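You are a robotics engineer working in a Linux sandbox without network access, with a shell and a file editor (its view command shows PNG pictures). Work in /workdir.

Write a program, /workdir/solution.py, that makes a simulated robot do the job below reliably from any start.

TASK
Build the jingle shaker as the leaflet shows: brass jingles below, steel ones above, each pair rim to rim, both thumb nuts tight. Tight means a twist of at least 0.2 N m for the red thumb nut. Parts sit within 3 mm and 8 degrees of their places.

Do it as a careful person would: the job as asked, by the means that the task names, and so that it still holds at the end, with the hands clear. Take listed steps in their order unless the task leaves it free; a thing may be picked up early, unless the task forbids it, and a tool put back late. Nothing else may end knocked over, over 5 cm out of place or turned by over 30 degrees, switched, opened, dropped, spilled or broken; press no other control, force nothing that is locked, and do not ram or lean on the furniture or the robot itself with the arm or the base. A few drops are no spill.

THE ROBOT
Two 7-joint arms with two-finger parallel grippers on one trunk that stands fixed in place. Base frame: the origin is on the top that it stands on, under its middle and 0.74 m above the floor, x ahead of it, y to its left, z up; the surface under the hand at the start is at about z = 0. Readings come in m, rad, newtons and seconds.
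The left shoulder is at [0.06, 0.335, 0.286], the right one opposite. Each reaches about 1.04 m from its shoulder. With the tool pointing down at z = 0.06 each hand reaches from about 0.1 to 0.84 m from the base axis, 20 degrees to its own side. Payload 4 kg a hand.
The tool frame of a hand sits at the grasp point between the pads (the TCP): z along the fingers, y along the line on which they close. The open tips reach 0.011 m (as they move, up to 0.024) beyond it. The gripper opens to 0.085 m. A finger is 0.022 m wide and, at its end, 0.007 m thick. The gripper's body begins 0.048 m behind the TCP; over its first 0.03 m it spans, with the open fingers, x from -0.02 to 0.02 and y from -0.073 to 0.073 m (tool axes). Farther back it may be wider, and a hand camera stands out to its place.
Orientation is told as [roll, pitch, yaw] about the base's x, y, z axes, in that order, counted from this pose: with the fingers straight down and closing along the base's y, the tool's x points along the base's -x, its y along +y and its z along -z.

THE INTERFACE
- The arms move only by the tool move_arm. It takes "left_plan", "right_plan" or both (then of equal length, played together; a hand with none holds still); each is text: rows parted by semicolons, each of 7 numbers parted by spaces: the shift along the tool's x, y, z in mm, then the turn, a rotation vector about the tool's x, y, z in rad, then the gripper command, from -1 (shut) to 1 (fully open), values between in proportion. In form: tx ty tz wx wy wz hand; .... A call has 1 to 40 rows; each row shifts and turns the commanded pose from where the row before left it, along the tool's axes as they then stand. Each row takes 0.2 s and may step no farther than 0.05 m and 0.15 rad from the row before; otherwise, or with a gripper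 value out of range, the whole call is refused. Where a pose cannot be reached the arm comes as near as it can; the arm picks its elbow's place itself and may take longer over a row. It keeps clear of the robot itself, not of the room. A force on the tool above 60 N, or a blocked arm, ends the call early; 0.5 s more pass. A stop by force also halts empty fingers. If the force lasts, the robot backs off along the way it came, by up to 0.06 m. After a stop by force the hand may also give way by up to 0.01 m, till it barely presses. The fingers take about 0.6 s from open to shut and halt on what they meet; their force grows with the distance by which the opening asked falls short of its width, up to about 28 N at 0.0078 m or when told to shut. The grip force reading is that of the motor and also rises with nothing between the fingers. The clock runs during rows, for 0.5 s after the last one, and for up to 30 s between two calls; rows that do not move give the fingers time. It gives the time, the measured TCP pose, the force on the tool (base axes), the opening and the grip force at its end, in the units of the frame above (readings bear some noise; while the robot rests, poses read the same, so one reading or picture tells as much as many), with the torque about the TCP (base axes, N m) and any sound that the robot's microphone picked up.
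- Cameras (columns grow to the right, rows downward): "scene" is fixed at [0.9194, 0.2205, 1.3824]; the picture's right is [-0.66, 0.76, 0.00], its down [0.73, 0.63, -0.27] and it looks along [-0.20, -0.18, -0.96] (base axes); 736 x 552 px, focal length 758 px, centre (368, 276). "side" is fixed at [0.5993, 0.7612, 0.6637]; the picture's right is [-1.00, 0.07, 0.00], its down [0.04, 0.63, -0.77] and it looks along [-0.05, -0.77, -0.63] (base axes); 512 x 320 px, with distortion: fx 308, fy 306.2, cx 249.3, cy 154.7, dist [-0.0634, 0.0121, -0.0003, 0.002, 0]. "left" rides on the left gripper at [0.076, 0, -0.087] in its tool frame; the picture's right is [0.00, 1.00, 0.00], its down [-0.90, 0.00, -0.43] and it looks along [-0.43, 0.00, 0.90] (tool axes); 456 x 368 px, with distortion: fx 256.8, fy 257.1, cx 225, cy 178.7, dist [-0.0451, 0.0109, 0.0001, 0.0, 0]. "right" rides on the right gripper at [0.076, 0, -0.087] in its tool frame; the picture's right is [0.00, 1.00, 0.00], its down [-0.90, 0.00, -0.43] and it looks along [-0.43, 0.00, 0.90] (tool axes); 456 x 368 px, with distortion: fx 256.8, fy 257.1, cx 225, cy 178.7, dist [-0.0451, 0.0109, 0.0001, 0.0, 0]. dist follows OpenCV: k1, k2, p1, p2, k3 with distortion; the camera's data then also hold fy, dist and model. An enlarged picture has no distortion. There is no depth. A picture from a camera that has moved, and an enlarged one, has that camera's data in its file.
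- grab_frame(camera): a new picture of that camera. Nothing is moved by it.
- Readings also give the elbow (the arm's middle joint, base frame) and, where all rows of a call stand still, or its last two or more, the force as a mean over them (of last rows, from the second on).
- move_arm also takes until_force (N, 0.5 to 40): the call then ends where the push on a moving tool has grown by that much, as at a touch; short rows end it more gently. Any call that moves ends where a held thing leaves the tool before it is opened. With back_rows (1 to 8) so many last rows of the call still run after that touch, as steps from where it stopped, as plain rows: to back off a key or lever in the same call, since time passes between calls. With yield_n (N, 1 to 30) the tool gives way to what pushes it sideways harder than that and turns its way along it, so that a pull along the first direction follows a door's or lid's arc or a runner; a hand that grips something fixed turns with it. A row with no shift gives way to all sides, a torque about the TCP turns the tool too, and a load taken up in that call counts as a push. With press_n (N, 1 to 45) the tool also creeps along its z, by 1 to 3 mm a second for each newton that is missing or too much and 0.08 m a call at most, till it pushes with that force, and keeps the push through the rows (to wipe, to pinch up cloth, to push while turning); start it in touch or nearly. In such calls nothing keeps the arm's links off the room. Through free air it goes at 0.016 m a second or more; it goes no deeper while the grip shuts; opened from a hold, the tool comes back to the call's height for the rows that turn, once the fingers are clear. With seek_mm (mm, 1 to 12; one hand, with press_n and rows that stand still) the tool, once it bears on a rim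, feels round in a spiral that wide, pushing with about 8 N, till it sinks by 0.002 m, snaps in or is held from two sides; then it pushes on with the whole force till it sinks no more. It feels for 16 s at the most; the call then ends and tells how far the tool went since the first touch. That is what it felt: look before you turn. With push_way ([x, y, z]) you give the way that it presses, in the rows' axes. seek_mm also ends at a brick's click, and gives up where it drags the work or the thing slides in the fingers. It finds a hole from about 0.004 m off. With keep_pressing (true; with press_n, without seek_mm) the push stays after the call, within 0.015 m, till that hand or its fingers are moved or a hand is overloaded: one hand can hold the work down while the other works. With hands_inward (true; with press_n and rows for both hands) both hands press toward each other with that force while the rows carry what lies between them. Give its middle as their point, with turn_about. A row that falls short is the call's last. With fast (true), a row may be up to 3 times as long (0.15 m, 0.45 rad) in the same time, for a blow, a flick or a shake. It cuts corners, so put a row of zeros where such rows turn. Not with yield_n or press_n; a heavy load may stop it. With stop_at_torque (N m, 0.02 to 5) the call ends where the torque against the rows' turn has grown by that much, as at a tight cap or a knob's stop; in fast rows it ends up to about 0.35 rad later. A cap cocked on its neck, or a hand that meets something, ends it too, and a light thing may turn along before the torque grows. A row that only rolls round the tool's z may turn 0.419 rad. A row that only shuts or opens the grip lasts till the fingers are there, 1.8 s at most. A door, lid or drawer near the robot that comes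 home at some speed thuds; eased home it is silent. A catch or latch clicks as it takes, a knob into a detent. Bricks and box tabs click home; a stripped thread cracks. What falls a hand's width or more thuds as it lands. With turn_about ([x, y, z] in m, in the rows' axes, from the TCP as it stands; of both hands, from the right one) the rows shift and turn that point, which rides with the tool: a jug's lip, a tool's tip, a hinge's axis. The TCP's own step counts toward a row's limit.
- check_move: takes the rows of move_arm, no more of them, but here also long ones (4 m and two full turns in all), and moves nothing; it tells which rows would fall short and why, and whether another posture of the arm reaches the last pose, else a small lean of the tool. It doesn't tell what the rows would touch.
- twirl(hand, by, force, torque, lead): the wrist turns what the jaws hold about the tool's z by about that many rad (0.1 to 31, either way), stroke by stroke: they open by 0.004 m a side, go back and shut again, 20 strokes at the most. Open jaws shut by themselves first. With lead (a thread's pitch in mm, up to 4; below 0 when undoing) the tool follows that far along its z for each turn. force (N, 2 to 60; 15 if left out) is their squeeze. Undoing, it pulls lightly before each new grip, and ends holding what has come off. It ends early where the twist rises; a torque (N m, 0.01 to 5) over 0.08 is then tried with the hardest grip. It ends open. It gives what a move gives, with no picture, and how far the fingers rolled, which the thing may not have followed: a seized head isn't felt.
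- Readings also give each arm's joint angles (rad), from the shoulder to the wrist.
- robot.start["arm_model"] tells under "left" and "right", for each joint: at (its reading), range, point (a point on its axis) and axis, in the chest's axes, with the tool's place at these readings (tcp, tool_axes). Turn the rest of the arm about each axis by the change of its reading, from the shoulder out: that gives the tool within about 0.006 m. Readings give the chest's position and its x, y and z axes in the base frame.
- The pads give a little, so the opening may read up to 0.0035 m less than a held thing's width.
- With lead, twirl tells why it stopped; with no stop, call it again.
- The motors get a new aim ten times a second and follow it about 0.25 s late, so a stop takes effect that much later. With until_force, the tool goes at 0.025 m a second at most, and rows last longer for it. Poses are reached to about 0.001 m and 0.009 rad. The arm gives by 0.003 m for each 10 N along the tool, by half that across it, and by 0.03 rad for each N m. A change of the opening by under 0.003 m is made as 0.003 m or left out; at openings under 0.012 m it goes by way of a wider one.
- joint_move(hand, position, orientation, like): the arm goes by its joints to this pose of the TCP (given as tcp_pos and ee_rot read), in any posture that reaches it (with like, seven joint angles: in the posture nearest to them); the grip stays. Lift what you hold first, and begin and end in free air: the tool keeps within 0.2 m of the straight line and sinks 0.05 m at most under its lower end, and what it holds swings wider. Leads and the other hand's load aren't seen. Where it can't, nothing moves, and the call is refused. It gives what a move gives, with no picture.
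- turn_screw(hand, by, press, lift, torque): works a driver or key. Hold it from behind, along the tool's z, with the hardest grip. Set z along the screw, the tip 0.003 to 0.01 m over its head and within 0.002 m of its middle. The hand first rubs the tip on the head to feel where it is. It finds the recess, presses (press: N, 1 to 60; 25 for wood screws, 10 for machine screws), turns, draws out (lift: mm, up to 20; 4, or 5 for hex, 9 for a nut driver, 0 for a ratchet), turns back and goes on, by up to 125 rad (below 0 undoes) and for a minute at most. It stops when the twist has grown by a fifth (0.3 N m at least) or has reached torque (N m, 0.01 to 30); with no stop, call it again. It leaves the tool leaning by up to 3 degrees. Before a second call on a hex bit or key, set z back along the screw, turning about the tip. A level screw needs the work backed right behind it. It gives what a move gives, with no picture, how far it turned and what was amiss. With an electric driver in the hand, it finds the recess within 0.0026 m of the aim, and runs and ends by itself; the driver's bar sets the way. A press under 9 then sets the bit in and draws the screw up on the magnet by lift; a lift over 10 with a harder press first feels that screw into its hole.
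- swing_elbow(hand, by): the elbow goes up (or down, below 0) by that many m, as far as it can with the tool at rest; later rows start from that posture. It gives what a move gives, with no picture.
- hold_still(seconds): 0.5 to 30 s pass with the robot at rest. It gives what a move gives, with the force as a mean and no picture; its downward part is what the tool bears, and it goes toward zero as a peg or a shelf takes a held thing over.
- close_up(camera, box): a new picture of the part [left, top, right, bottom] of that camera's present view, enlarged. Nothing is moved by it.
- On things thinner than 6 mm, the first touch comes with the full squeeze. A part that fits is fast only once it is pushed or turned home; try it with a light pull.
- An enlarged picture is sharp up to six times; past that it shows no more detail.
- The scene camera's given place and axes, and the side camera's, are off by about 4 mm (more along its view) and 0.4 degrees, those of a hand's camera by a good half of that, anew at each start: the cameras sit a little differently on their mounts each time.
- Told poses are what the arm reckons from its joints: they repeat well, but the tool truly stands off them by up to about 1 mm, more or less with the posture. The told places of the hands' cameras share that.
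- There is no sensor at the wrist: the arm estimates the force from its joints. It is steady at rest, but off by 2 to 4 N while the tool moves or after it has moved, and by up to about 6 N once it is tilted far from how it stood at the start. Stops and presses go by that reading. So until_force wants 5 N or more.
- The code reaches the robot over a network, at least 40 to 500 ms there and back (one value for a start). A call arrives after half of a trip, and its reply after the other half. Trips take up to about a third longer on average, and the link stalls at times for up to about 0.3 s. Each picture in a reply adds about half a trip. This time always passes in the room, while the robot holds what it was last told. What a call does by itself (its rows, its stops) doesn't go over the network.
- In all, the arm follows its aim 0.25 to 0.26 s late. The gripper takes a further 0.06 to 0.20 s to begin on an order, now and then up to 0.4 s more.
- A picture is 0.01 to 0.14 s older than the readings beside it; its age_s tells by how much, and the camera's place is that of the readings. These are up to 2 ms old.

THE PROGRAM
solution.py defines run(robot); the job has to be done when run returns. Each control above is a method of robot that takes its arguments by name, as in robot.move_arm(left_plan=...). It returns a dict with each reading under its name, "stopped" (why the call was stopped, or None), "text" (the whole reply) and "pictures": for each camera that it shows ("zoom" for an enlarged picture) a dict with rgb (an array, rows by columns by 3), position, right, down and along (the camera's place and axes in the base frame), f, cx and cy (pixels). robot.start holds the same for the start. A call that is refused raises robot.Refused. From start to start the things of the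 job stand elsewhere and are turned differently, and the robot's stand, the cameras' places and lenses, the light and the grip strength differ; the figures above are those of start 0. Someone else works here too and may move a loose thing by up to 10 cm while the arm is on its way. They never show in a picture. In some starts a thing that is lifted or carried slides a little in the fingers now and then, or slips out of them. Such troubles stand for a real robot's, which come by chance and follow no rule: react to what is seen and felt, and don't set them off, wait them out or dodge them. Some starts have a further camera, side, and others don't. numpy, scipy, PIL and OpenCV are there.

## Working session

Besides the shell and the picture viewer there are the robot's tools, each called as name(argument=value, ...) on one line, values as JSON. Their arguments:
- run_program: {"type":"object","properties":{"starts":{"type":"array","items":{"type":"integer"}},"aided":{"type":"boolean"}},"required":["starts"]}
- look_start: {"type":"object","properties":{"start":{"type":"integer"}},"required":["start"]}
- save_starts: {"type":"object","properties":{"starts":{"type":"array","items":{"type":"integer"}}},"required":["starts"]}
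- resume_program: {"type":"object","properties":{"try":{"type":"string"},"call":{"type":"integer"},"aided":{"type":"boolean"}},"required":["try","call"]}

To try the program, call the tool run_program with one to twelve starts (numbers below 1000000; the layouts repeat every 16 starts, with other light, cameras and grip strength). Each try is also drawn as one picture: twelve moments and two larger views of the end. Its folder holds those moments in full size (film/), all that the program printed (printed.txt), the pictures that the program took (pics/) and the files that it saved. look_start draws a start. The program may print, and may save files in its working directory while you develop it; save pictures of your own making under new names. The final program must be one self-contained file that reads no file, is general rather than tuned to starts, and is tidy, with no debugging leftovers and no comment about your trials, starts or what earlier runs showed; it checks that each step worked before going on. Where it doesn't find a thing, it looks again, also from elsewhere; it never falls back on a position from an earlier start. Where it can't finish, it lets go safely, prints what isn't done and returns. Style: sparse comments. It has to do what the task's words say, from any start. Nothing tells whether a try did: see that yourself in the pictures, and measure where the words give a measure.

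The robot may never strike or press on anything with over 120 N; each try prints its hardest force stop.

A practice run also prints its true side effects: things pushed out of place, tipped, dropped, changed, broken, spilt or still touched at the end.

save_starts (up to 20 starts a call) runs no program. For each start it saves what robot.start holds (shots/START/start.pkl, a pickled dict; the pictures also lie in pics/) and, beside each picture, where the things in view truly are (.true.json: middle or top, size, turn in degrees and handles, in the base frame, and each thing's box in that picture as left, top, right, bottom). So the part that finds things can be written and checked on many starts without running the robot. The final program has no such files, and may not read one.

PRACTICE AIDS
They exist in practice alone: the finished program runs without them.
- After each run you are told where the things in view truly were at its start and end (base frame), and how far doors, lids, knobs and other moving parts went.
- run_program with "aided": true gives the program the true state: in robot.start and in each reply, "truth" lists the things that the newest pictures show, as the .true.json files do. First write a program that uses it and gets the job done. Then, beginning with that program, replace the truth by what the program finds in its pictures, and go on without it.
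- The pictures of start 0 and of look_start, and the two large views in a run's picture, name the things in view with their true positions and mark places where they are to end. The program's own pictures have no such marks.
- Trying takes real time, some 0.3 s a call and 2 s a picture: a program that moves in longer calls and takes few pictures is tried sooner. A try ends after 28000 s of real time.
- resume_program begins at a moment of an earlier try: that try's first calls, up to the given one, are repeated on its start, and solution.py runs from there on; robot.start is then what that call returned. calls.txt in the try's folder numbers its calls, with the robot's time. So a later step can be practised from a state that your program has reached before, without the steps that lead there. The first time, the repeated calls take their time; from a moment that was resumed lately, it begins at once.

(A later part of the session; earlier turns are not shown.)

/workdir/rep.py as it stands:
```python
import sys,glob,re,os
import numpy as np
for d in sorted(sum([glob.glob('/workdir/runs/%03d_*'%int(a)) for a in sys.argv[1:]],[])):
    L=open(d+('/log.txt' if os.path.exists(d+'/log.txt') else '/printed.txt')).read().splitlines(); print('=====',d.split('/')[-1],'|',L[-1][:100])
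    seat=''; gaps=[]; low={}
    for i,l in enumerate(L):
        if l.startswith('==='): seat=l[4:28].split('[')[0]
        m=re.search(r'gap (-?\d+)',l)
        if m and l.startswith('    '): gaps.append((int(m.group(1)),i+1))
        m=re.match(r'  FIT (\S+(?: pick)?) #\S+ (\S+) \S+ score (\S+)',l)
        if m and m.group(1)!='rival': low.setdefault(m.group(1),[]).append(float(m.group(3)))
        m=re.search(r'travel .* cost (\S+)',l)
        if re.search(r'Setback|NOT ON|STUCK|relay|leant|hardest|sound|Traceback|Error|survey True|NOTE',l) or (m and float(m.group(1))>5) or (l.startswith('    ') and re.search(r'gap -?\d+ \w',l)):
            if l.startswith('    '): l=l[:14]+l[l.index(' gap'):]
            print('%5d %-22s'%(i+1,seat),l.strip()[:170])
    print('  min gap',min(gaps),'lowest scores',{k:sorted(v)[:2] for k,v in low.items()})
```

```bash
cd /workdir; python rep.py 22 | grep -v "torque grew\|proofs\|min gap" | cut -c1-150 | sed 's/the commanded pose.*//; s/the force on the tool changed by.*/FORCE/' | grep -v "0.47 -0.42  0.39\|0.47 0.42 0.39"
```

```text
===== 022_start0 | Not done. Parts not put on: brass dome, brass dome, black spacer, black spacer, yellow rail, steel c
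   96 SEAT 1 brass cup       NOTE DROP cup [ 0.607 -0.219  0.14 ] [ 0.201 -0.098  0.14 ]
   98 SEAT 1 brass cup       Setback: the cup slipped out
  165 SEAT 2 brass cup       survey True (0.9835070967674255, array([ 0.4975, -0.02  ,  0.    ]), -0.593185307179587) True
  186 SEAT 2 brass cup       NOTE meeting 2.5202
  190 SEAT 2 brass cup       NOTE DROP dome [ 0.604 -0.236  0.173] [ 0.208 -0.114  0.173]
  192 SEAT 2 brass cup       Setback: the dome slipped out
  234 SEAT 2 brass cup       survey True (0.9834923148155212, array([ 0.4975, -0.02  ,  0.    ]), -0.593185307179587) True
  255 SEAT 2 brass cup       NOTE meeting 2.5318
  333 SEAT 4 brass dome      Setback: the fingers did not close on the dome
  355 SEAT 4 brass dome      Setback: the fingers did not close on the dome
  375 SEAT 4 brass dome      Setback: the fingers did not close on the dome
  395 SEAT 4 brass dome      Setback: the fingers did not close on the dome
  417 SEAT 4 brass dome      Setback: the right arm did not get where it was sent
  437 SEAT 4 brass dome      Setback: the fingers did not close on the dome
  457 SEAT 4 brass dome      Setback: the fingers did not close on the dome
===== 022_start17 | The shaker is built and both nuts are tight.
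  294 SEAT 7 black spacer    NOT ON True 0.0002 0.0039
  335 SEAT 8 yellow rail     NOTE bolt 0.7885 0.2163 0.008
  575 SEAT 16 black spacer   relay 2.5174 9.5095 left [0.01  0.    0.018] 1.5716 [ 0.5985 -0.0487  0.01  ] [-0.5    0.866  0.   ]
  601 SEAT 16 black spacer   relay 10.2299 0.0211 right [-0.0052  0.      0.0095] 2.5916 [ 0.4625 -0.11    0.026 ] [-0.  0.  1.]
  677 SEAT 17 green rail     NOTE bolt 0.79 0.2167 -0.1965
===== 022_start19 | The shaker is built and both nuts are tight.
  329 SEAT 8 yellow rail     NOTE bolt 0.8731 0.2159 0.1147
  621 SEAT 17 green rail     NOTE bolt 0.7412 0.2157 0.1684
===== 022_start20 | Not done. Parts not put on: steel dome, black spacer, black spacer, green rail, red nut, red nut. Nu
   96 SEAT 1 brass cup       r 135.4 [  gap 91 stopped in row 17 (right hand): the held thing left the tool; 
   97 SEAT 1 brass cup       Setback: stopped in row 17 (right hand): the held thing left the tool; 
  200 SEAT 3 brass dome      NOTE DROP dome [ 0.432 -0.091  0.139] [-0.083 -0.     0.139]
  202 SEAT 3 brass dome      Setback: the dome slipped out
  234 SEAT 3 brass dome      NOTE meeting 1.3074
  281 SEAT 4 brass dome      NOTE DROP dome [ 0.608 -0.385  0.123] [ 0.077 -0.307  0.123]
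  283 SEAT 4 brass dome      Setback: the dome slipped out
  370 SEAT 6 black spacer    NOTE DROP spacer [0.572 0.028 0.135] [0.061 0.109 0.135]
  372 SEAT 6 black spacer    Setback: the spacer slipped out
  470 SEAT 8 yellow rail     NOTE DROP rail [0.543 0.29  0.141] [0.045 0.373 0.141]
  472 SEAT 8 yellow rail     Setback: the rail slipped out
  502 SEAT 8 yellow rail     NOTE bolt 0.7765 0.2161 0.2403
  536 SEAT 9 steel cup       NOTE DROP cup [ 0.501 -0.22   0.139] [-0.021 -0.135  0.139]
  538 SEAT 9 steel cup       Setback: the cup slipped out
  568 SEAT 9 steel cup       r 811.4 [  gap 78 stopped in row 6 (right hand): FORCE
  569 SEAT 9 steel cup       Setback: the fingers met something beside the cup
  587 SEAT 9 steel cup       r 842.8 [  gap 80 stopped in row 7 (right hand): FORCE
  588 SEAT 9 steel cup       Setback: the fingers met something beside the cup
  734 SEAT 13 steel dome     NOTE DROP dome [ 0.473 -0.224  0.138] [-0.049 -0.139  0.139]
  736 SEAT 13 steel dome     Setback: the dome slipped out
  809 SEAT 14 steel dome     survey True (0.9724708795547485, array([ 0.515 , -0.0825,  0.    ]), 0.024999999999999998) True
  811 SEAT 14 steel dome     travel left [ 0.17  -0.283  0.147] cost 293.4 6
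  813 SEAT 14 steel dome     Setback: the left arm did not get where it was sent
  840 SEAT 14 steel dome     survey True (0.972480058670044, array([ 0.515 , -0.0825,  0.    ]), 0.024999999999999998) True
  855 SEAT 14 steel dome     Setback: the fingers met something beside the cup
  890 SEAT 14 steel dome     survey True (0.9722766280174255, array([ 0.515 , -0.0825,  0.    ]), 0.024999999999999998) True
  903 SEAT 14 steel dome     Setback: the fingers met something beside the cup
  938 SEAT 14 steel dome     survey True (0.9719808101654053, array([ 0.515 , -0.0825,  0.    ]), 0.024999999999999998) True
  951 SEAT 14 steel dome     Setback: the fingers met something beside the cup
  986 SEAT 14 steel dome     survey True (0.971764087677002, array([ 0.515 , -0.0825,  0.    ]), 0.024999999999999998) True
 1001 SEAT 14 steel dome     Setback: the fingers met something beside the cup
 1036 SEAT 14 steel dome     survey True (0.9716314673423767, array([ 0.515 , -0.0825,  0.    ]), 0.024999999999999998) True
 1051 SEAT 14 steel dome     Setback: the fingers met something beside the cup
 1085 SEAT 14 steel dome     survey True (0.9719576239585876, array([ 0.515 , -0.0825,  0.    ]), 0.024999999999999998) True
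 1098 SEAT 14 steel dome     Setback: the fingers met something beside the cup
===== 022_start21 | The shaker is built and both nuts are tight.
  321 SEAT 8 yellow rail     NOTE bolt 0.9013 0.2163 0.2079
  610 SEAT 17 green rail     NOTE bolt 0.8379 0.2161 0.1632
===== 022_start27 | The shaker is built and both nuts are tight.
  274 SEAT 7 black spacer    relay 2.5496 13.5324 left [0.01  0.    0.018] 1.5716 [0.5235 0.0137 0.01  ] [-0.5   -0.866  0.   ]
  298 SEAT 7 black spacer    relay 11.2593 0.1692 left [0.0084 0.     0.0126] 2.1416 [ 0.5725 -0.1525  0.026 ] [-0. -0.  1.]
  314 SEAT 7 black spacer    l 422.1 [  gap 16  {'the left forearm leant on something, up to 15 N': ''}
  315 SEAT 7 black spacer    l 423.6 [  gap 16  {'the left forearm leant on something, up to 18 N': ''}
  316 SEAT 7 black spacer    l 426.5 [  gap 46  {'the left forearm leant on something, up to 18 N': ''}
  338 SEAT 7 black spacer    l 458.3 [  gap 110 stopped in row 10 (left hand): the held thing left the tool; 
  339 SEAT 7 black spacer    Setback: stopped in row 10 (left hand): the held thing left the tool; 
  414 SEAT 8 yellow rail     NOTE bolt 0.8171 0.2159 0.0422
  701 SEAT 17 green rail     NOTE bolt 0.8704 0.216 -0.0122
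  937 TIGHTEN t 1228.3       Setback: the fingers met something at the handle
===== 022_start34 | The shaker is built and both nuts are tight.
  331 SEAT 8 yellow rail     NOTE bolt 0.8691 0.2161 0.0968
  546 SEAT 15 black spacer   Setback: the spacer is not where it was
  586 SEAT 16 black spacer   relay 2.4261 7.3731 left [0.01  0.    0.018] 1.5716 [ 0.5735 -0.0813  0.01  ] [-0.5   -0.866  0.   ]
  612 SEAT 16 black spacer   relay 7.0603 0.0235 left [-0.0052  0.      0.0095] 2.5916 [ 0.395 -0.     0.026] [ 0. -0.  1.]
  692 SEAT 17 green rail     NOTE bolt 0.8196 0.2159 0.2272
  741 SEAT 19 red nut        relay 9.1361 0.0223 left [-0.0021  0.      0.0142] 2.5916 [0.5675 0.07   0.015 ] [-0.  0.  1.]
===== 022_start38 | The shaker is built and both nuts are tight.
  322 SEAT 8 yellow rail     NOTE bolt 0.8411 0.2157 -0.1481
  610 SEAT 17 green rail     NOTE bolt 0.8503 0.2161 -0.0448
  654 SEAT 19 red nut        relay 5.5236 0.1606 left [0.0034 0.     0.0154] 2.1416 [ 0.595 -0.075  0.015] [-0.  0.  1.]
===== 022_start44 | The shaker is built and both nuts are tight.
  324 SEAT 8 yellow rail     NOTE bolt 0.8443 0.2165 0.5159
  607 SEAT 17 green rail     NOTE bolt 0.797 0.2163 0.7125
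  657 SEAT 19 red nut        relay 34.7072 0.0199 right [0.0023 0.     0.0143] 2.5416 [ 0.5775 -0.04    0.015 ] [-0. -0.  1.]
  670 SEAT 19 red nut        r 806.3 [  gap 85  {'the right upper arm leant on something, up to 24 N': ''}
  671 SEAT 19 red nut        r 807.4 [  gap 85  {'the right upper arm leant on something, up to 17 N': ''}
  675 SEAT 19 red nut        r 809.5 [  gap 84  {'the right upper arm leant on something, up to 17 N': ''}
===== 022_start5 | Not done. Parts not put on: red nut. Nuts not tight: 2.
   63 SEAT 0 brass cup       NOTE DROP cup [ 0.647 -0.297  0.14 ] [-0.111  0.165  0.139]
   65 SEAT 0 brass cup       Setback: the cup slipped out
  154 SEAT 2 brass cup       NOTE DROP cup [ 0.563 -0.344  0.139] [-0.023  0.204  0.139]
  156 SEAT 2 brass cup       Setback: the cup slipped out
  271 SEAT 5 brass dome      NOTE DROP dome [ 0.439 -0.144  0.139] [ 0.083 -0.007  0.139]
  273 SEAT 5 brass dome      Setback: the dome slipped out
  320 SEAT 5 brass dome      survey True (0.975064218044281, array([ 0.5225, -0.1425,  0.    ]), -3.043185307179587) True
  332 SEAT 5 brass dome      r 434.1 [  gap 114 stopped in row 7 (right hand): FORCE
  333 SEAT 5 brass dome      Setback: the fingers met something beside the cup
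  368 SEAT 5 brass dome      survey True (0.974777102470398, array([ 0.5225, -0.1425,  0.    ]), -3.043185307179587) True
  380 SEAT 5 brass dome      r 530.9 [  gap 109 stopped in row 7 (right hand): FORCE
  381 SEAT 5 brass dome      Setback: the fingers met something beside the cup
  415 SEAT 5 brass dome      survey True (0.9749883413314819, array([ 0.5225, -0.1425,  0.    ]), -3.043185307179587) True
  432 SEAT 5 brass dome      NOTE meeting 2.5448
  481 SEAT 6 black spacer    NOTE DROP spacer [0.599 0.067 0.124] [-0.097 -0.202  0.124]
  483 SEAT 6 black spacer    Setback: the spacer slipped out
  495 SEAT 6 black spacer    relay 2.1045 10.8209 left [0.01  0.    0.018] 1.5716 [0.4887 0.074  0.01  ] [-0.866  0.5    0.   ]
  519 SEAT 6 black spacer    relay 11.2068 0.0456 right [0.0084 0.     0.0126] 2.1416 [ 0.59  -0.     0.026] [0. 0. 1.]
  619 SEAT 8 yellow rail     NOTE DROP rail [0.548 0.229 0.188] [-0.06  -0.369  0.187]
  621 SEAT 8 yellow rail     Setback: the rail slipped out
  651 SEAT 8 yellow rail     NOTE bolt 0.9408 0.2162 0.1467
  872 SEAT 15 black spacer   NOTE DROP spacer [0.61  0.206 0.156] [-0.121 -0.339  0.156]
  874 SEAT 15 black spacer   Setback: the spacer slipped out
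  891 SEAT 15 black spacer   relay 2.0964 9.5256 left [0.01  0.    0.018] 1.5716 [0.5062 0.0765 0.01  ] [-0.866  0.5    0.   ]
  915 SEAT 15 black spacer   relay 8.2005 0.0483 right [0.0084 0.     0.0126] 2.1416 [0.585 0.02  0.026] [0. 0. 1.]
  988 SEAT 16 black spacer   NOTE DROP spacer [0.571 0.111 0.158] [-0.072 -0.248  0.158]
  990 SEAT 16 black spacer   Setback: the spacer slipped out
 1001 SEAT 16 black spacer   relay 3.8526 9.5144 left [0.01  0.    0.018] 1.5716 [0.5062 0.0765 0.01  ] [-0.866  0.5    0.   ]
 1025 SEAT 16 black spacer   relay 12.0003 0.0361 right [0.0084 0.     0.0126] 2.1416 [0.5825 0.015  0.026 ] [0. 0. 1.]
 1039 SEAT 16 black spacer   r 1450.6 [ gap -9  {'the right upper arm leant on something, up to 37 N': '', 'hardest press of base, trunk or arm so far
 1040 SEAT 16 black spacer   r 1451.6 [ gap -9  {'the right upper arm leant on something, up to 37 N': '', 'hardest press of base, trunk or arm so far
 1042 SEAT 16 black spacer   r 1452.9 [ gap -13  {'the right upper arm leant on something, up to 53 N': '', 'hardest press of base, trunk or arm so fa
 1043 SEAT 16 black spacer   r 1454.2 [ gap -13 stopped in row 4 (right hand): the arm was blocked (upper arm on something outside); the c {'the right
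 1044 SEAT 16 black spacer   r 1455.6 [ gap -13  {'the right upper arm leant on something, up to 48 N': '', 'hardest press of base, trunk or arm so fa
 1045 SEAT 16 black spacer   r 1458.0 [ gap 7  {'the right upper arm leant on something, up to 48 N': '', 'hardest press of base, trunk or arm so far'
 1049 SEAT 16 black spacer   r 1464.1 [ gap 127  {'hardest press of base, trunk or arm so far': '71 N'}
 1051 SEAT 16 black spacer   l 1467.2 [ gap 36  {'hardest press of base, trunk or arm so far': '71 N'}
 1052 SEAT 16 black spacer   l 1468.2 [ gap 36  {'hardest press of base, trunk or arm so far': '71 N'}
 1056 SEAT 16 black spacer   l 1472.5 [ gap 65  {'hardest press of base, trunk or arm so far': '71 N'}
 1058 SEAT 16 black spacer   r 1476.5 [ gap 106  {'hardest press of base, trunk or arm so far': '71 N'}
 1059 SEAT 16 black spacer   r 1479.6 [ gap 104  {'hardest press of base, trunk or arm so far': '71 N'}
 1060 SEAT 16 black spacer   r 1480.6 [ gap 105  {'hardest press of base, trunk or arm so far': '71 N'}
 1062 SEAT 16 black spacer   r 1481.5 [ gap 104  {'hardest press of base, trunk or arm so far': '71 N'}
 1063 SEAT 16 black spacer   r 1483.5 [ gap 104  {'hardest press of base, trunk or arm so far': '71 N'}
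 1064 SEAT 16 black spacer   r 1484.9 [ gap 103  {'hardest press of base, trunk or arm so far': '71 N'}
 1065 SEAT 16 black spacer   r 1486.4 [ gap 104  {'hardest press of base, trunk or arm so far': '71 N'}
 1067 SEAT 16 black spacer   r 1490.0 [ gap 124  {'hardest press of base, trunk or arm so far': '71 N'}
 1068 SEAT 16 black spacer   r 1491.0 [ gap 124  {'hardest press of base, trunk or arm so far': '71 N'}
 1072 SEAT 16 black spacer   r 1492.4 [ gap 124  {'hardest press of base, trunk or arm so far': '71 N'}
 1073 SEAT 16 black spacer   r 1493.6 [ gap 123  {'hardest press of base, trunk or arm so far': '71 N'}
 1074 SEAT 16 black spacer   r 1494.5 [ gap 123  {'hardest press of base, trunk or arm so far': '71 N'}
 1075 SEAT 16 black spacer   r 1496.5 [ gap 123  {'hardest press of base, trunk or arm so far': '71 N'}
 1077 SEAT 16 black spacer   r 1499.0 [ gap 122  {'hardest press of base, trunk or arm so far': '71 N'}
 1078 SEAT 16 black spacer   r 1500.4 [ gap 122  {'hardest press of base, trunk or arm so far': '71 N'}
 1079 SEAT 16 black spacer   r 1502.1 [ gap 123  {'hardest press of base, trunk or arm so far': '71 N'}
 1083 SEAT 17 green rail     r 1505.1 [ gap 128  {'hardest press of base, trunk or arm so far': '71 N'}
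 1085 SEAT 17 green rail     l 1507.8 [ gap 59  {'hardest press of base, trunk or arm so far': '71 N'}
 1086 SEAT 17 green rail     l 1508.8 [ gap 59  {'hardest press of base, trunk or arm so far': '71 N'}
 1090 SEAT 17 green rail     l 1510.8 [ gap 58  {'hardest press of base, trunk or arm so far': '71 N'}
 1091 SEAT 17 green rail     l 1513.6 [ gap 55  {'hardest press of base, trunk or arm so far': '71 N'}
 1092 SEAT 17 green rail     l 1514.5 [ gap 55  {'hardest press of base, trunk or arm so far': '71 N'}
 1094 SEAT 17 green rail     l 1515.7 [ gap 55  {'hardest press of base, trunk or arm so far': '71 N'}
 1095 SEAT 17 green rail     l 1517.9 [ gap 53  {'hardest press of base, trunk or arm so far': '71 N'}
 1096 SEAT 17 green rail     l 1519.4 [ gap 53  {'hardest press of base, trunk or arm so far': '71 N'}
 1097 SEAT 17 green rail     l 1521.0 [ gap 54  {'hardest press of base, trunk or arm so far': '71 N'}
 1101 SEAT 17 green rail     NOTE DROP rail [0.55  0.216 0.193] [-0.062 -0.355  0.193]
 1102 SEAT 17 green rail     l 1526.9 [ gap 60  {'hardest press of base, trunk or arm so far': '71 N'}
 1103 SEAT 17 green rail     Setback: the rail slipped out
 1104 SEAT 17 green rail     l 1529.3 [ gap 60  {'hardest press of base, trunk or arm so far': '71 N'}
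 1106 SEAT 17 green rail     l 1533.3 [ gap 65  {'hardest press of base, trunk or arm so far': '71 N'}
< truncated lines 166-262 >
...nut        r 1760.3 [ gap 75  {'hardest press of base, trunk or arm so far': '71 N'}
 1275 SEAT 19 red nut        r 1761.7 [ gap 75  {'hardest press of base, trunk or arm so far': '71 N'}
 1276 SEAT 19 red nut        r 1763.0 [ gap 76  {'hardest press of base, trunk or arm so far': '71 N'}
 1278 SEAT 19 red nut        NOTE DROP nut [ 0.401 -0.147  0.149] [ 0.122 -0.007  0.149]
 1279 SEAT 19 red nut        r 1769.6 [ gap 124  {'hardest press of base, trunk or arm so far': '71 N'}
 1280 SEAT 19 red nut        Setback: the nut slipped out
 1281 SEAT 19 red nut        r 1773.1 [ gap 124  {'hardest press of base, trunk or arm so far': '71 N'}
 1283 SEAT 19 red nut        r 1775.9 [ gap 126  {'hardest press of base, trunk or arm so far': '71 N'}
 1287 SEAT 19 red nut        r 1786.0 [ gap 121  {'hardest press of base, trunk or arm so far': '71 N'}
 1288 SEAT 19 red nut        r 1787.0 [ gap 121  {'hardest press of base, trunk or arm so far': '71 N'}
 1291 SEAT 19 red nut        r 1793.0 [ gap 120  {'hardest press of base, trunk or arm so far': '71 N'}
 1292 SEAT 19 red nut        r 1793.9 [ gap 120  {'hardest press of base, trunk or arm so far': '71 N'}
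 1295 SEAT 19 red nut        r 1800.7 [ gap 122  {'hardest press of base, trunk or arm so far': '71 N'}
 1296 SEAT 19 red nut        r 1801.7 [ gap 122  {'hardest press of base, trunk or arm so far': '71 N'}
 1299 SEAT 19 red nut        r 1808.0 [ gap 121  {'hardest press of base, trunk or arm so far': '71 N'}
 1300 SEAT 19 red nut        r 1809.0 [ gap 121  {'hardest press of base, trunk or arm so far': '71 N'}
 1303 SEAT 19 red nut        r 1815.4 [ gap 122  {'hardest press of base, trunk or arm so far': '71 N'}
 1304 SEAT 19 red nut        r 1816.3 [ gap 122  {'hardest press of base, trunk or arm so far': '71 N'}
 1307 SEAT 19 red nut        r 1823.7 [ gap 126  {'hardest press of base, trunk or arm so far': '71 N'}
 1311 SEAT 19 red nut        l 1832.0 [ gap 62  {'hardest press of base, trunk or arm so far': '71 N'}
 1313 SEAT 19 red nut        l 1834.1 [ gap 62  {'hardest press of base, trunk or arm so far': '71 N'}
 1315 SEAT 19 red nut        l 1836.3 [ gap 58  {'hardest press of base, trunk or arm so far': '71 N'}
 1317 SEAT 19 red nut        l 1838.0 [ gap 62  {'hardest press of base, trunk or arm so far': '71 N'}
 1319 SEAT 19 red nut        l 1840.3 [ gap 62  {'hardest press of base, trunk or arm so far': '71 N'}
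 1321 SEAT 19 red nut        r 1841.5 [ gap 126  {'hardest press of base, trunk or arm so far': '71 N'}
 1323 SEAT 19 red nut        r 1844.3 [ gap 125  {'hardest press of base, trunk or arm so far': '71 N'}
 1325 SEAT 19 red nut        r 1846.3 [ gap 121  {'hardest press of base, trunk or arm so far': '71 N'}
 1327 SEAT 19 red nut        r 1848.0 [ gap 123  {'hardest press of base, trunk or arm so far': '71 N'}
 1329 SEAT 19 red nut        r 1851.0 [ gap 126  {'hardest press of base, trunk or arm so far': '71 N'}
 1330 SEAT 19 red nut        survey True (0.7485266923904419, array([ 0.5225, -0.1425,  0.    ]), -3.043185307179587) True
 1333 SEAT 19 red nut        r 1860.8 [ gap 120  {'hardest press of base, trunk or arm so far': '71 N'}
 1334 SEAT 19 red nut        r 1861.8 [ gap 120  {'hardest press of base, trunk or arm so far': '71 N'}
 1336 SEAT 19 red nut        Setback: no red nut is to be found
 1338 SEAT 19 red nut        r 1870.9 [ gap 126  {'hardest press of base, trunk or arm so far': '71 N'}
 1344 SEAT 19 red nut        l 1884.9 [ gap 62  {'hardest press of base, trunk or arm so far': '71 N'}
 1346 SEAT 19 red nut        l 1887.0 [ gap 61  {'hardest press of base, trunk or arm so far': '71 N'}
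 1348 SEAT 19 red nut        l 1889.0 [ gap 58  {'hardest press of base, trunk or arm so far': '71 N'}
 1350 SEAT 19 red nut        l 1890.9 [ gap 62  {'hardest press of base, trunk or arm so far': '71 N'}
 1352 SEAT 19 red nut        l 1893.9 [ gap 62  {'hardest press of base, trunk or arm so far': '71 N'}
 1354 SEAT 19 red nut        r 1895.1 [ gap 126  {'hardest press of base, trunk or arm so far': '71 N'}
 1356 SEAT 19 red nut        r 1897.9 [ gap 125  {'hardest press of base, trunk or arm so far': '71 N'}
 1358 SEAT 19 red nut        r 1900.0 [ gap 121  {'hardest press of base, trunk or arm so far': '71 N'}
 1360 SEAT 19 red nut        r 1901.6 [ gap 123  {'hardest press of base, trunk or arm so far': '71 N'}
 1362 SEAT 19 red nut        r 1904.7 [ gap 126  {'hardest press of base, trunk or arm so far': '71 N'}
 1363 SEAT 19 red nut        survey True (0.7475284934043884, array([ 0.5225, -0.1425,  0.    ]), -3.043185307179587) True
 1366 SEAT 19 red nut        r 1914.8 [ gap 120  {'hardest press of base, trunk or arm so far': '71 N'}
 1367 SEAT 19 red nut        r 1915.7 [ gap 120  {'hardest press of base, trunk or arm so far': '71 N'}
 1369 SEAT 19 red nut        Setback: no red nut is to be found
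 1371 SEAT 19 red nut        r 1925.3 [ gap 126  {'hardest press of base, trunk or arm so far': '71 N'}
 1377 SEAT 19 red nut        l 1940.7 [ gap 62  {'hardest press of base, trunk or arm so far': '71 N'}
 1379 SEAT 19 red nut        l 1943.5 [ gap 61  {'hardest press of base, trunk or arm so far': '71 N'}
 1381 SEAT 19 red nut        l 1945.6 [ gap 58  {'hardest press of base, trunk or arm so far': '71 N'}
 1383 SEAT 19 red nut        l 1947.3 [ gap 62  {'hardest press of base, trunk or arm so far': '71 N'}
 1385 SEAT 19 red nut        l 1950.3 [ gap 62  {'hardest press of base, trunk or arm so far': '71 N'}
 1387 SEAT 19 red nut        r 1951.5 [ gap 126  {'hardest press of base, trunk or arm so far': '71 N'}
 1389 SEAT 19 red nut        r 1953.7 [ gap 125  {'hardest press of base, trunk or arm so far': '71 N'}
 1391 SEAT 19 red nut        r 1956.5 [ gap 121  {'hardest press of base, trunk or arm so far': '71 N'}
 1393 SEAT 19 red nut        r 1958.2 [ gap 123  {'hardest press of base, trunk or arm so far': '71 N'}
 1395 SEAT 19 red nut        r 1961.2 [ gap 126  {'hardest press of base, trunk or arm so far': '71 N'}
 1396 SEAT 19 red nut        survey True (0.749049723148346, array([ 0.5225, -0.1425,  0.    ]), -3.043185307179587) True
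 1399 SEAT 19 red nut        r 1971.5 [ gap 120  {'hardest press of base, trunk or arm so far': '71 N'}
 1400 SEAT 19 red nut        r 1972.5 [ gap 120  {'hardest press of base, trunk or arm so far': '71 N'}
 1402 SEAT 19 red nut        Setback: no red nut is to be found
 1404 SEAT 19 red nut        r 1982.2 [ gap 126  {'hardest press of base, trunk or arm so far': '71 N'}
 1410 SEAT 19 red nut        l 1996.3 [ gap 62  {'hardest press of base, trunk or arm so far': '71 N'}
 1412 SEAT 19 red nut        l 1999.1 [ gap 61  {'hardest press of base, trunk or arm so far': '71 N'}
 1414 SEAT 19 red nut        l 2001.2 [ gap 58  {'hardest press of base, trunk or arm so far': '71 N'}
 1416 SEAT 19 red nut        l 2003.0 [ gap 61  {'hardest press of base, trunk or arm so far': '71 N'}
 1418 SEAT 19 red nut        l 2006.0 [ gap 62  {'hardest press of base, trunk or arm so far': '71 N'}
 1420 SEAT 19 red nut        r 2007.2 [ gap 126  {'hardest press of base, trunk or arm so far': '71 N'}
 1422 SEAT 19 red nut        r 2010.0 [ gap 125  {'hardest press of base, trunk or arm so far': '71 N'}
 1424 SEAT 19 red nut        r 2012.1 [ gap 121  {'hardest press of base, trunk or arm so far': '71 N'}
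 1426 SEAT 19 red nut        r 2013.8 [ gap 123  {'hardest press of base, trunk or arm so far': '71 N'}
 1428 SEAT 19 red nut        r 2016.8 [ gap 125  {'hardest press of base, trunk or arm so far': '71 N'}
 1429 SEAT 19 red nut        survey True (0.747707724571228, array([ 0.5225, -0.1425,  0.    ]), -3.043185307179587) True
 1432 SEAT 19 red nut        r 2027.7 [ gap 120  {'hardest press of base, trunk or arm so far': '71 N'}
 1433 SEAT 19 red nut        r 2028.7 [ gap 120  {'hardest press of base, trunk or arm so far': '71 N'}
 1435 SEAT 19 red nut        Setback: no red nut is to be found
 1437 SEAT 19 red nut        r 2038.2 [ gap 126  {'hardest press of base, trunk or arm so far': '71 N'}
 1443 SEAT 19 red nut        l 2052.1 [ gap 61  {'hardest press of base, trunk or arm so far': '71 N'}
 1445 SEAT 19 red nut        l 2054.3 [ gap 61  {'hardest press of base, trunk or arm so far': '71 N'}
 1447 SEAT 19 red nut        l 2057.2 [ gap 58  {'hardest press of base, trunk or arm so far': '71 N'}
 1449 SEAT 19 red nut        l 2058.8 [ gap 61  {'hardest press of base, trunk or arm so far': '71 N'}
 1451 SEAT 19 red nut        l 2061.2 [ gap 61  {'hardest press of base, trunk or arm so far': '71 N'}
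 1453 SEAT 19 red nut        r 2062.4 [ gap 126  {'hardest press of base, trunk or arm so far': '71 N'}
 1455 SEAT 19 red nut        r 2064.5 [ gap 124  {'hardest press of base, trunk or arm so far': '71 N'}
 1457 SEAT 19 red nut        r 2066.6 [ gap 121  {'hardest press of base, trunk or arm so far': '71 N'}
 1459 SEAT 19 red nut        r 2068.2 [ gap 123  {'hardest press of base, trunk or arm so far': '71 N'}
 1461 SEAT 19 red nut        r 2071.3 [ gap 125  {'hardest press of base, trunk or arm so far': '71 N'}
 1462 SEAT 19 red nut        survey True (0.7469370365142822, array([ 0.5225, -0.1425,  0.    ]), -3.043185307179587) True
 1465 SEAT 19 red nut        r 2081.3 [ gap 120  {'hardest press of base, trunk or arm so far': '71 N'}
 1466 SEAT 19 red nut        r 2082.3 [ gap 120  {'hardest press of base, trunk or arm so far': '71 N'}
 1468 SEAT 19 red nut        Setback: no red nut is to be found
 1470 SEAT 19 red nut        r 2092.4 [ gap 125  {'hardest press of base, trunk or arm so far': '71 N'}
 1476 SEAT 19 red nut        l 2106.6 [ gap 61  {'hardest press of base, trunk or arm so far': '71 N'}
 1478 SEAT 19 red nut        l 2108.7 [ gap 60  {'hardest press of base, trunk or arm so far': '71 N'}
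 1480 SEAT 19 red nut        l 2110.8 [ gap 58  {'hardest press of base, trunk or arm so far': '71 N'}
 1482 SEAT 19 red nut        l 2112.5 [ gap 61  {'hardest press of base, trunk or arm so far': '71 N'}
 1484 SEAT 19 red nut        l 2115.5 [ gap 61  {'hardest press of base, trunk or arm so far': '71 N'}
 1486 SEAT 19 red nut        r 2116.7 [ gap 125  {'hardest press of base, trunk or arm so far': '71 N'}
 1488 SEAT 19 red nut        r 2119.5 [ gap 124  {'hardest press of base, trunk or arm so far': '71 N'}
 1490 SEAT 19 red nut        r 2121.6 [ gap 121  {'hardest press of base, trunk or arm so far': '71 N'}
 1492 SEAT 19 red nut        r 2123.3 [ gap 123  {'hardest press of base, trunk or arm so far': '71 N'}
 1494 SEAT 19 red nut        r 2126.3 [ gap 125  {'hardest press of base, trunk or arm so far': '71 N'}
 1495 SEAT 19 red nut        survey True (0.7490503787994385, array([ 0.5225, -0.1425,  0.    ]), -3.043185307179587) True
 1498 SEAT 19 red nut        r 2137.3 [ gap 119  {'hardest press of base, trunk or arm so far': '71 N'}
 1499 SEAT 19 red nut        r 2138.3 [ gap 119  {'hardest press of base, trunk or arm so far': '71 N'}
 1501 SEAT 19 red nut        Setback: no red nut is to be found
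 1503 SEAT 19 red nut        r 2148.6 [ gap 125  {'hardest press of base, trunk or arm so far': '71 N'}
===== 022_start58 | Not done. Parts not put on: green rail, red nut, red nut. Nuts not tight: 2.
  330 SEAT 8 yellow rail     NOTE bolt 0.8093 0.2157 -1.5611
  602 SEAT 17 green rail     travel right [0.1985 0.3324 0.0834] cost 83.3 6
  609 SEAT 17 green rail     Setback: the right arm did not get where it was sent
  624 SEAT 17 green rail     travel right [0.1985 0.3325 0.0833] cost 123.8 6
  631 SEAT 17 green rail     Setback: the right arm did not get where it was sent
  650 SEAT 17 green rail     travel right [0.1983 0.3325 0.0835] cost 43.1 6
  656 SEAT 17 green rail     Setback: the right arm did not get where it was sent
  671 SEAT 17 green rail     travel right [0.1986 0.3329 0.0834] cost 42.5 6
  677 SEAT 17 green rail     Setback: the right arm did not get where it was sent
  692 SEAT 17 green rail     travel right [0.1984 0.3326 0.0836] cost 46.7 6
  698 SEAT 17 green rail     Setback: the right arm did not get where it was sent
  713 SEAT 17 green rail     travel right [0.1984 0.3328 0.0833] cost 57.4 6
  719 SEAT 17 green rail     Setback: the right arm did not get where it was sent
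  734 SEAT 17 green rail     travel right [0.1986 0.3327 0.0835] cost 71.7 6
  741 SEAT 17 green rail     Setback: the right arm did not get where it was sent
===== 022_start8 | The shaker is built and both nuts are tight.
   47                        NOTE lay 6.333396123504306
  269 SEAT 6 black spacer    relay 2.5695 8.0975 left [0.01  0.    0.018] 1.5716 [0.6135 0.0262 0.01  ] [-0.5   -0.866  0.   ]
  293 SEAT 6 black spacer    relay 9.9683 0.0314 left [-0.0052  0.      0.0095] 2.5916 [0.415 0.095 0.026] [-0. -0.  1.]
  387 SEAT 8 yellow rail     NOTE DROP [0.5094 0.0511 0.125 ]
  389 SEAT 8 yellow rail     Setback: dropped on purpose
  420 SEAT 8 yellow rail     NOTE bolt 0.7279 0.2161 -0.0741
  518 SEAT 11 steel cup      r 712.7 [  gap 94 stopped in row 12 (right hand): the held thing left the tool; 
  519 SEAT 11 steel cup      Setback: stopped in row 12 (right hand): the held thing left the tool; 
  566 SEAT 11 steel cup      survey True (0.9785941243171692, array([ 0.4925, -0.0175,  0.    ]), -0.25818530717958615) True
  595 SEAT 11 steel cup      NOTE meeting 2.4911
  640 SEAT 12 steel dome     Setback: the fingers did not close on the dome
  735 SEAT 14 steel dome     survey True (0.9778216481208801, array([ 0.4925, -0.0175,  0.    ]), -0.25818530717958615) True
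  747 SEAT 14 steel dome     r 1067.2 [ gap 93 stopped in row 7 (right hand): FORCE
  748 SEAT 14 steel dome     Setback: the fingers met something beside the cup
  782 SEAT 14 steel dome     survey True (0.9776800274848938, array([ 0.4925, -0.0175,  0.    ]), -0.25818530717958615) True
  795 SEAT 14 steel dome     Setback: the fingers met something beside the cup
  830 SEAT 14 steel dome     survey True (0.9778521060943604, array([ 0.49  , -0.0175,  0.    ]), -0.25818530717958615) True
  843 SEAT 14 steel dome     Setback: the fingers met something beside the cup
  878 SEAT 14 steel dome     survey True (0.9781405925750732, array([ 0.49  , -0.0175,  0.    ]), -0.25818530717958615) True
  895 SEAT 14 steel dome     NOTE meeting 2.5734
 1038 SEAT 17 green rail     NOTE DROP [0.4994 0.016  0.125 ]
 1040 SEAT 17 green rail     Setback: dropped on purpose
 1049 SEAT 17 green rail     NOTE drag 0.0681 right [0.0066 0.0445 0.    ]
 1055 SEAT 17 green rail     r 1576.6 [ gap 82 stopped in row 11 (right hand): FORCE
 1085 SEAT 17 green rail     NOTE bolt 0.8651 0.216 -0.0792
 1135 SEAT 19 red nut        relay 3.1505 8.4275 right [0.004  0.     0.0176] 1.5716 [0.615  0.0525 0.0135] [0. 1. 0.]
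 1148 SEAT 19 red nut        r 1721.7 [ gap 87 stopped in row 16 (right hand): the held thing left the tool; 
 1149 SEAT 19 red nut        Setback: stopped in row 16 (right hand): the held thing left the tool; 
```

```bash
cd /workdir && cp -r src src_v4 2>/dev/null; ls; wc -l src/*; cat build.py; cat rep.py; cat ed.py
```

```text
build.py
c1.py
c2.py
dev.py
dry.py
ed.py
exp_chaos.py
layouts.pkl
lib0.py
log.txt
mem.sh
mont.py
ov.py
pics
rep.py
resume.py
runs
s.py
shots
sol.py
solution.py
src
src_v1
src_v2
src_v3
src_v4
start0
t1.py
t2.py
t3.py
t4.py
vis.py
   81 src/a_base.py
  156 src/b_view.py
  216 src/c_shapes.py
  172 src/d_arm.py
   90 src/e_locate.py
  125 src/f_survey.py
  114 src/g_plan.py
  201 src/h_bench.py
  570 src/i_job.py
   33 src/z_log.py
 1758 total
import sys,glob,re
args=sys.argv[1:]
final='--final' in args
extra=[a for a in args if not a.startswith('--')]
files=sorted(glob.glob('/workdir/src/[a-y]_*.py'))
text='\n\n\n'.join(open(f).read().strip('\n') for f in files)+'\n'
if final:
    text=''.join(l for l in text.splitlines(True) if not l.rstrip().endswith('# dev'))
else:
    text+='\n\n'+open('/workdir/src/z_log.py').read()
    for e in extra: text+='\n\n'+open(e).read()
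open('/workdir/solution.py','w').write(text)
compile(text,'solution.py','exec')
print(len(text.splitlines()),'lines')
import sys,glob,re,os
import numpy as np
for d in sorted(sum([glob.glob('/workdir/runs/%03d_*'%int(a)) for a in sys.argv[1:]],[])):
    L=open(d+('/log.txt' if os.path.exists(d+'/log.txt') else '/printed.txt')).read().splitlines(); print('=====',d.split('/')[-1],'|',L[-1][:100])
    seat=''; gaps=[]; low={}
    for i,l in enumerate(L):
        if l.startswith('==='): seat=l[4:28].split('[')[0]
        m=re.search(r'gap (-?\d+)',l)
        if m and l.startswith('    '): gaps.append((int(m.group(1)),i+1))
        m=re.match(r'  FIT (\S+(?: pick)?) #\S+ (\S+) \S+ score (\S+)',l)
        if m and m.group(1)!='rival': low.setdefault(m.group(1),[]).append(float(m.group(3)))
        m=re.search(r'travel .* cost (\S+)',l)
        if re.search(r'Setback|NOT ON|STUCK|relay|leant|hardest|sound|Traceback|Error|survey True|NOTE',l) or (m and float(m.group(1))>5) or (l.startswith('    ') and re.search(r'gap -?\d+ \w',l)):
            if l.startswith('    '): l=l[:14]+l[l.index(' gap'):]
            print('%5d %-22s'%(i+1,seat),l.strip()[:170])
    print('  min gap',min(gaps),'lowest scores',{k:sorted(v)[:2] for k,v in low.items()})
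def sub(f,a,b,c=1):
    f='/workdir/src/'+[x for x in __import__('os').listdir('/workdir/src') if x.startswith(f)][0]
    s=open(f).read(); assert a in s,(f,a); open(f,'w').write(s.replace(a,b,c))
def between(f,a,b,new):
    f='/workdir/src/'+[x for x in __import__('os').listdir('/workdir/src') if x.startswith(f)][0]
    s=open(f).read(); i=s.index(a); j=s.index(b,i) if b else len(s); open(f,'w').write(s[:i]+new+s[j:])
```

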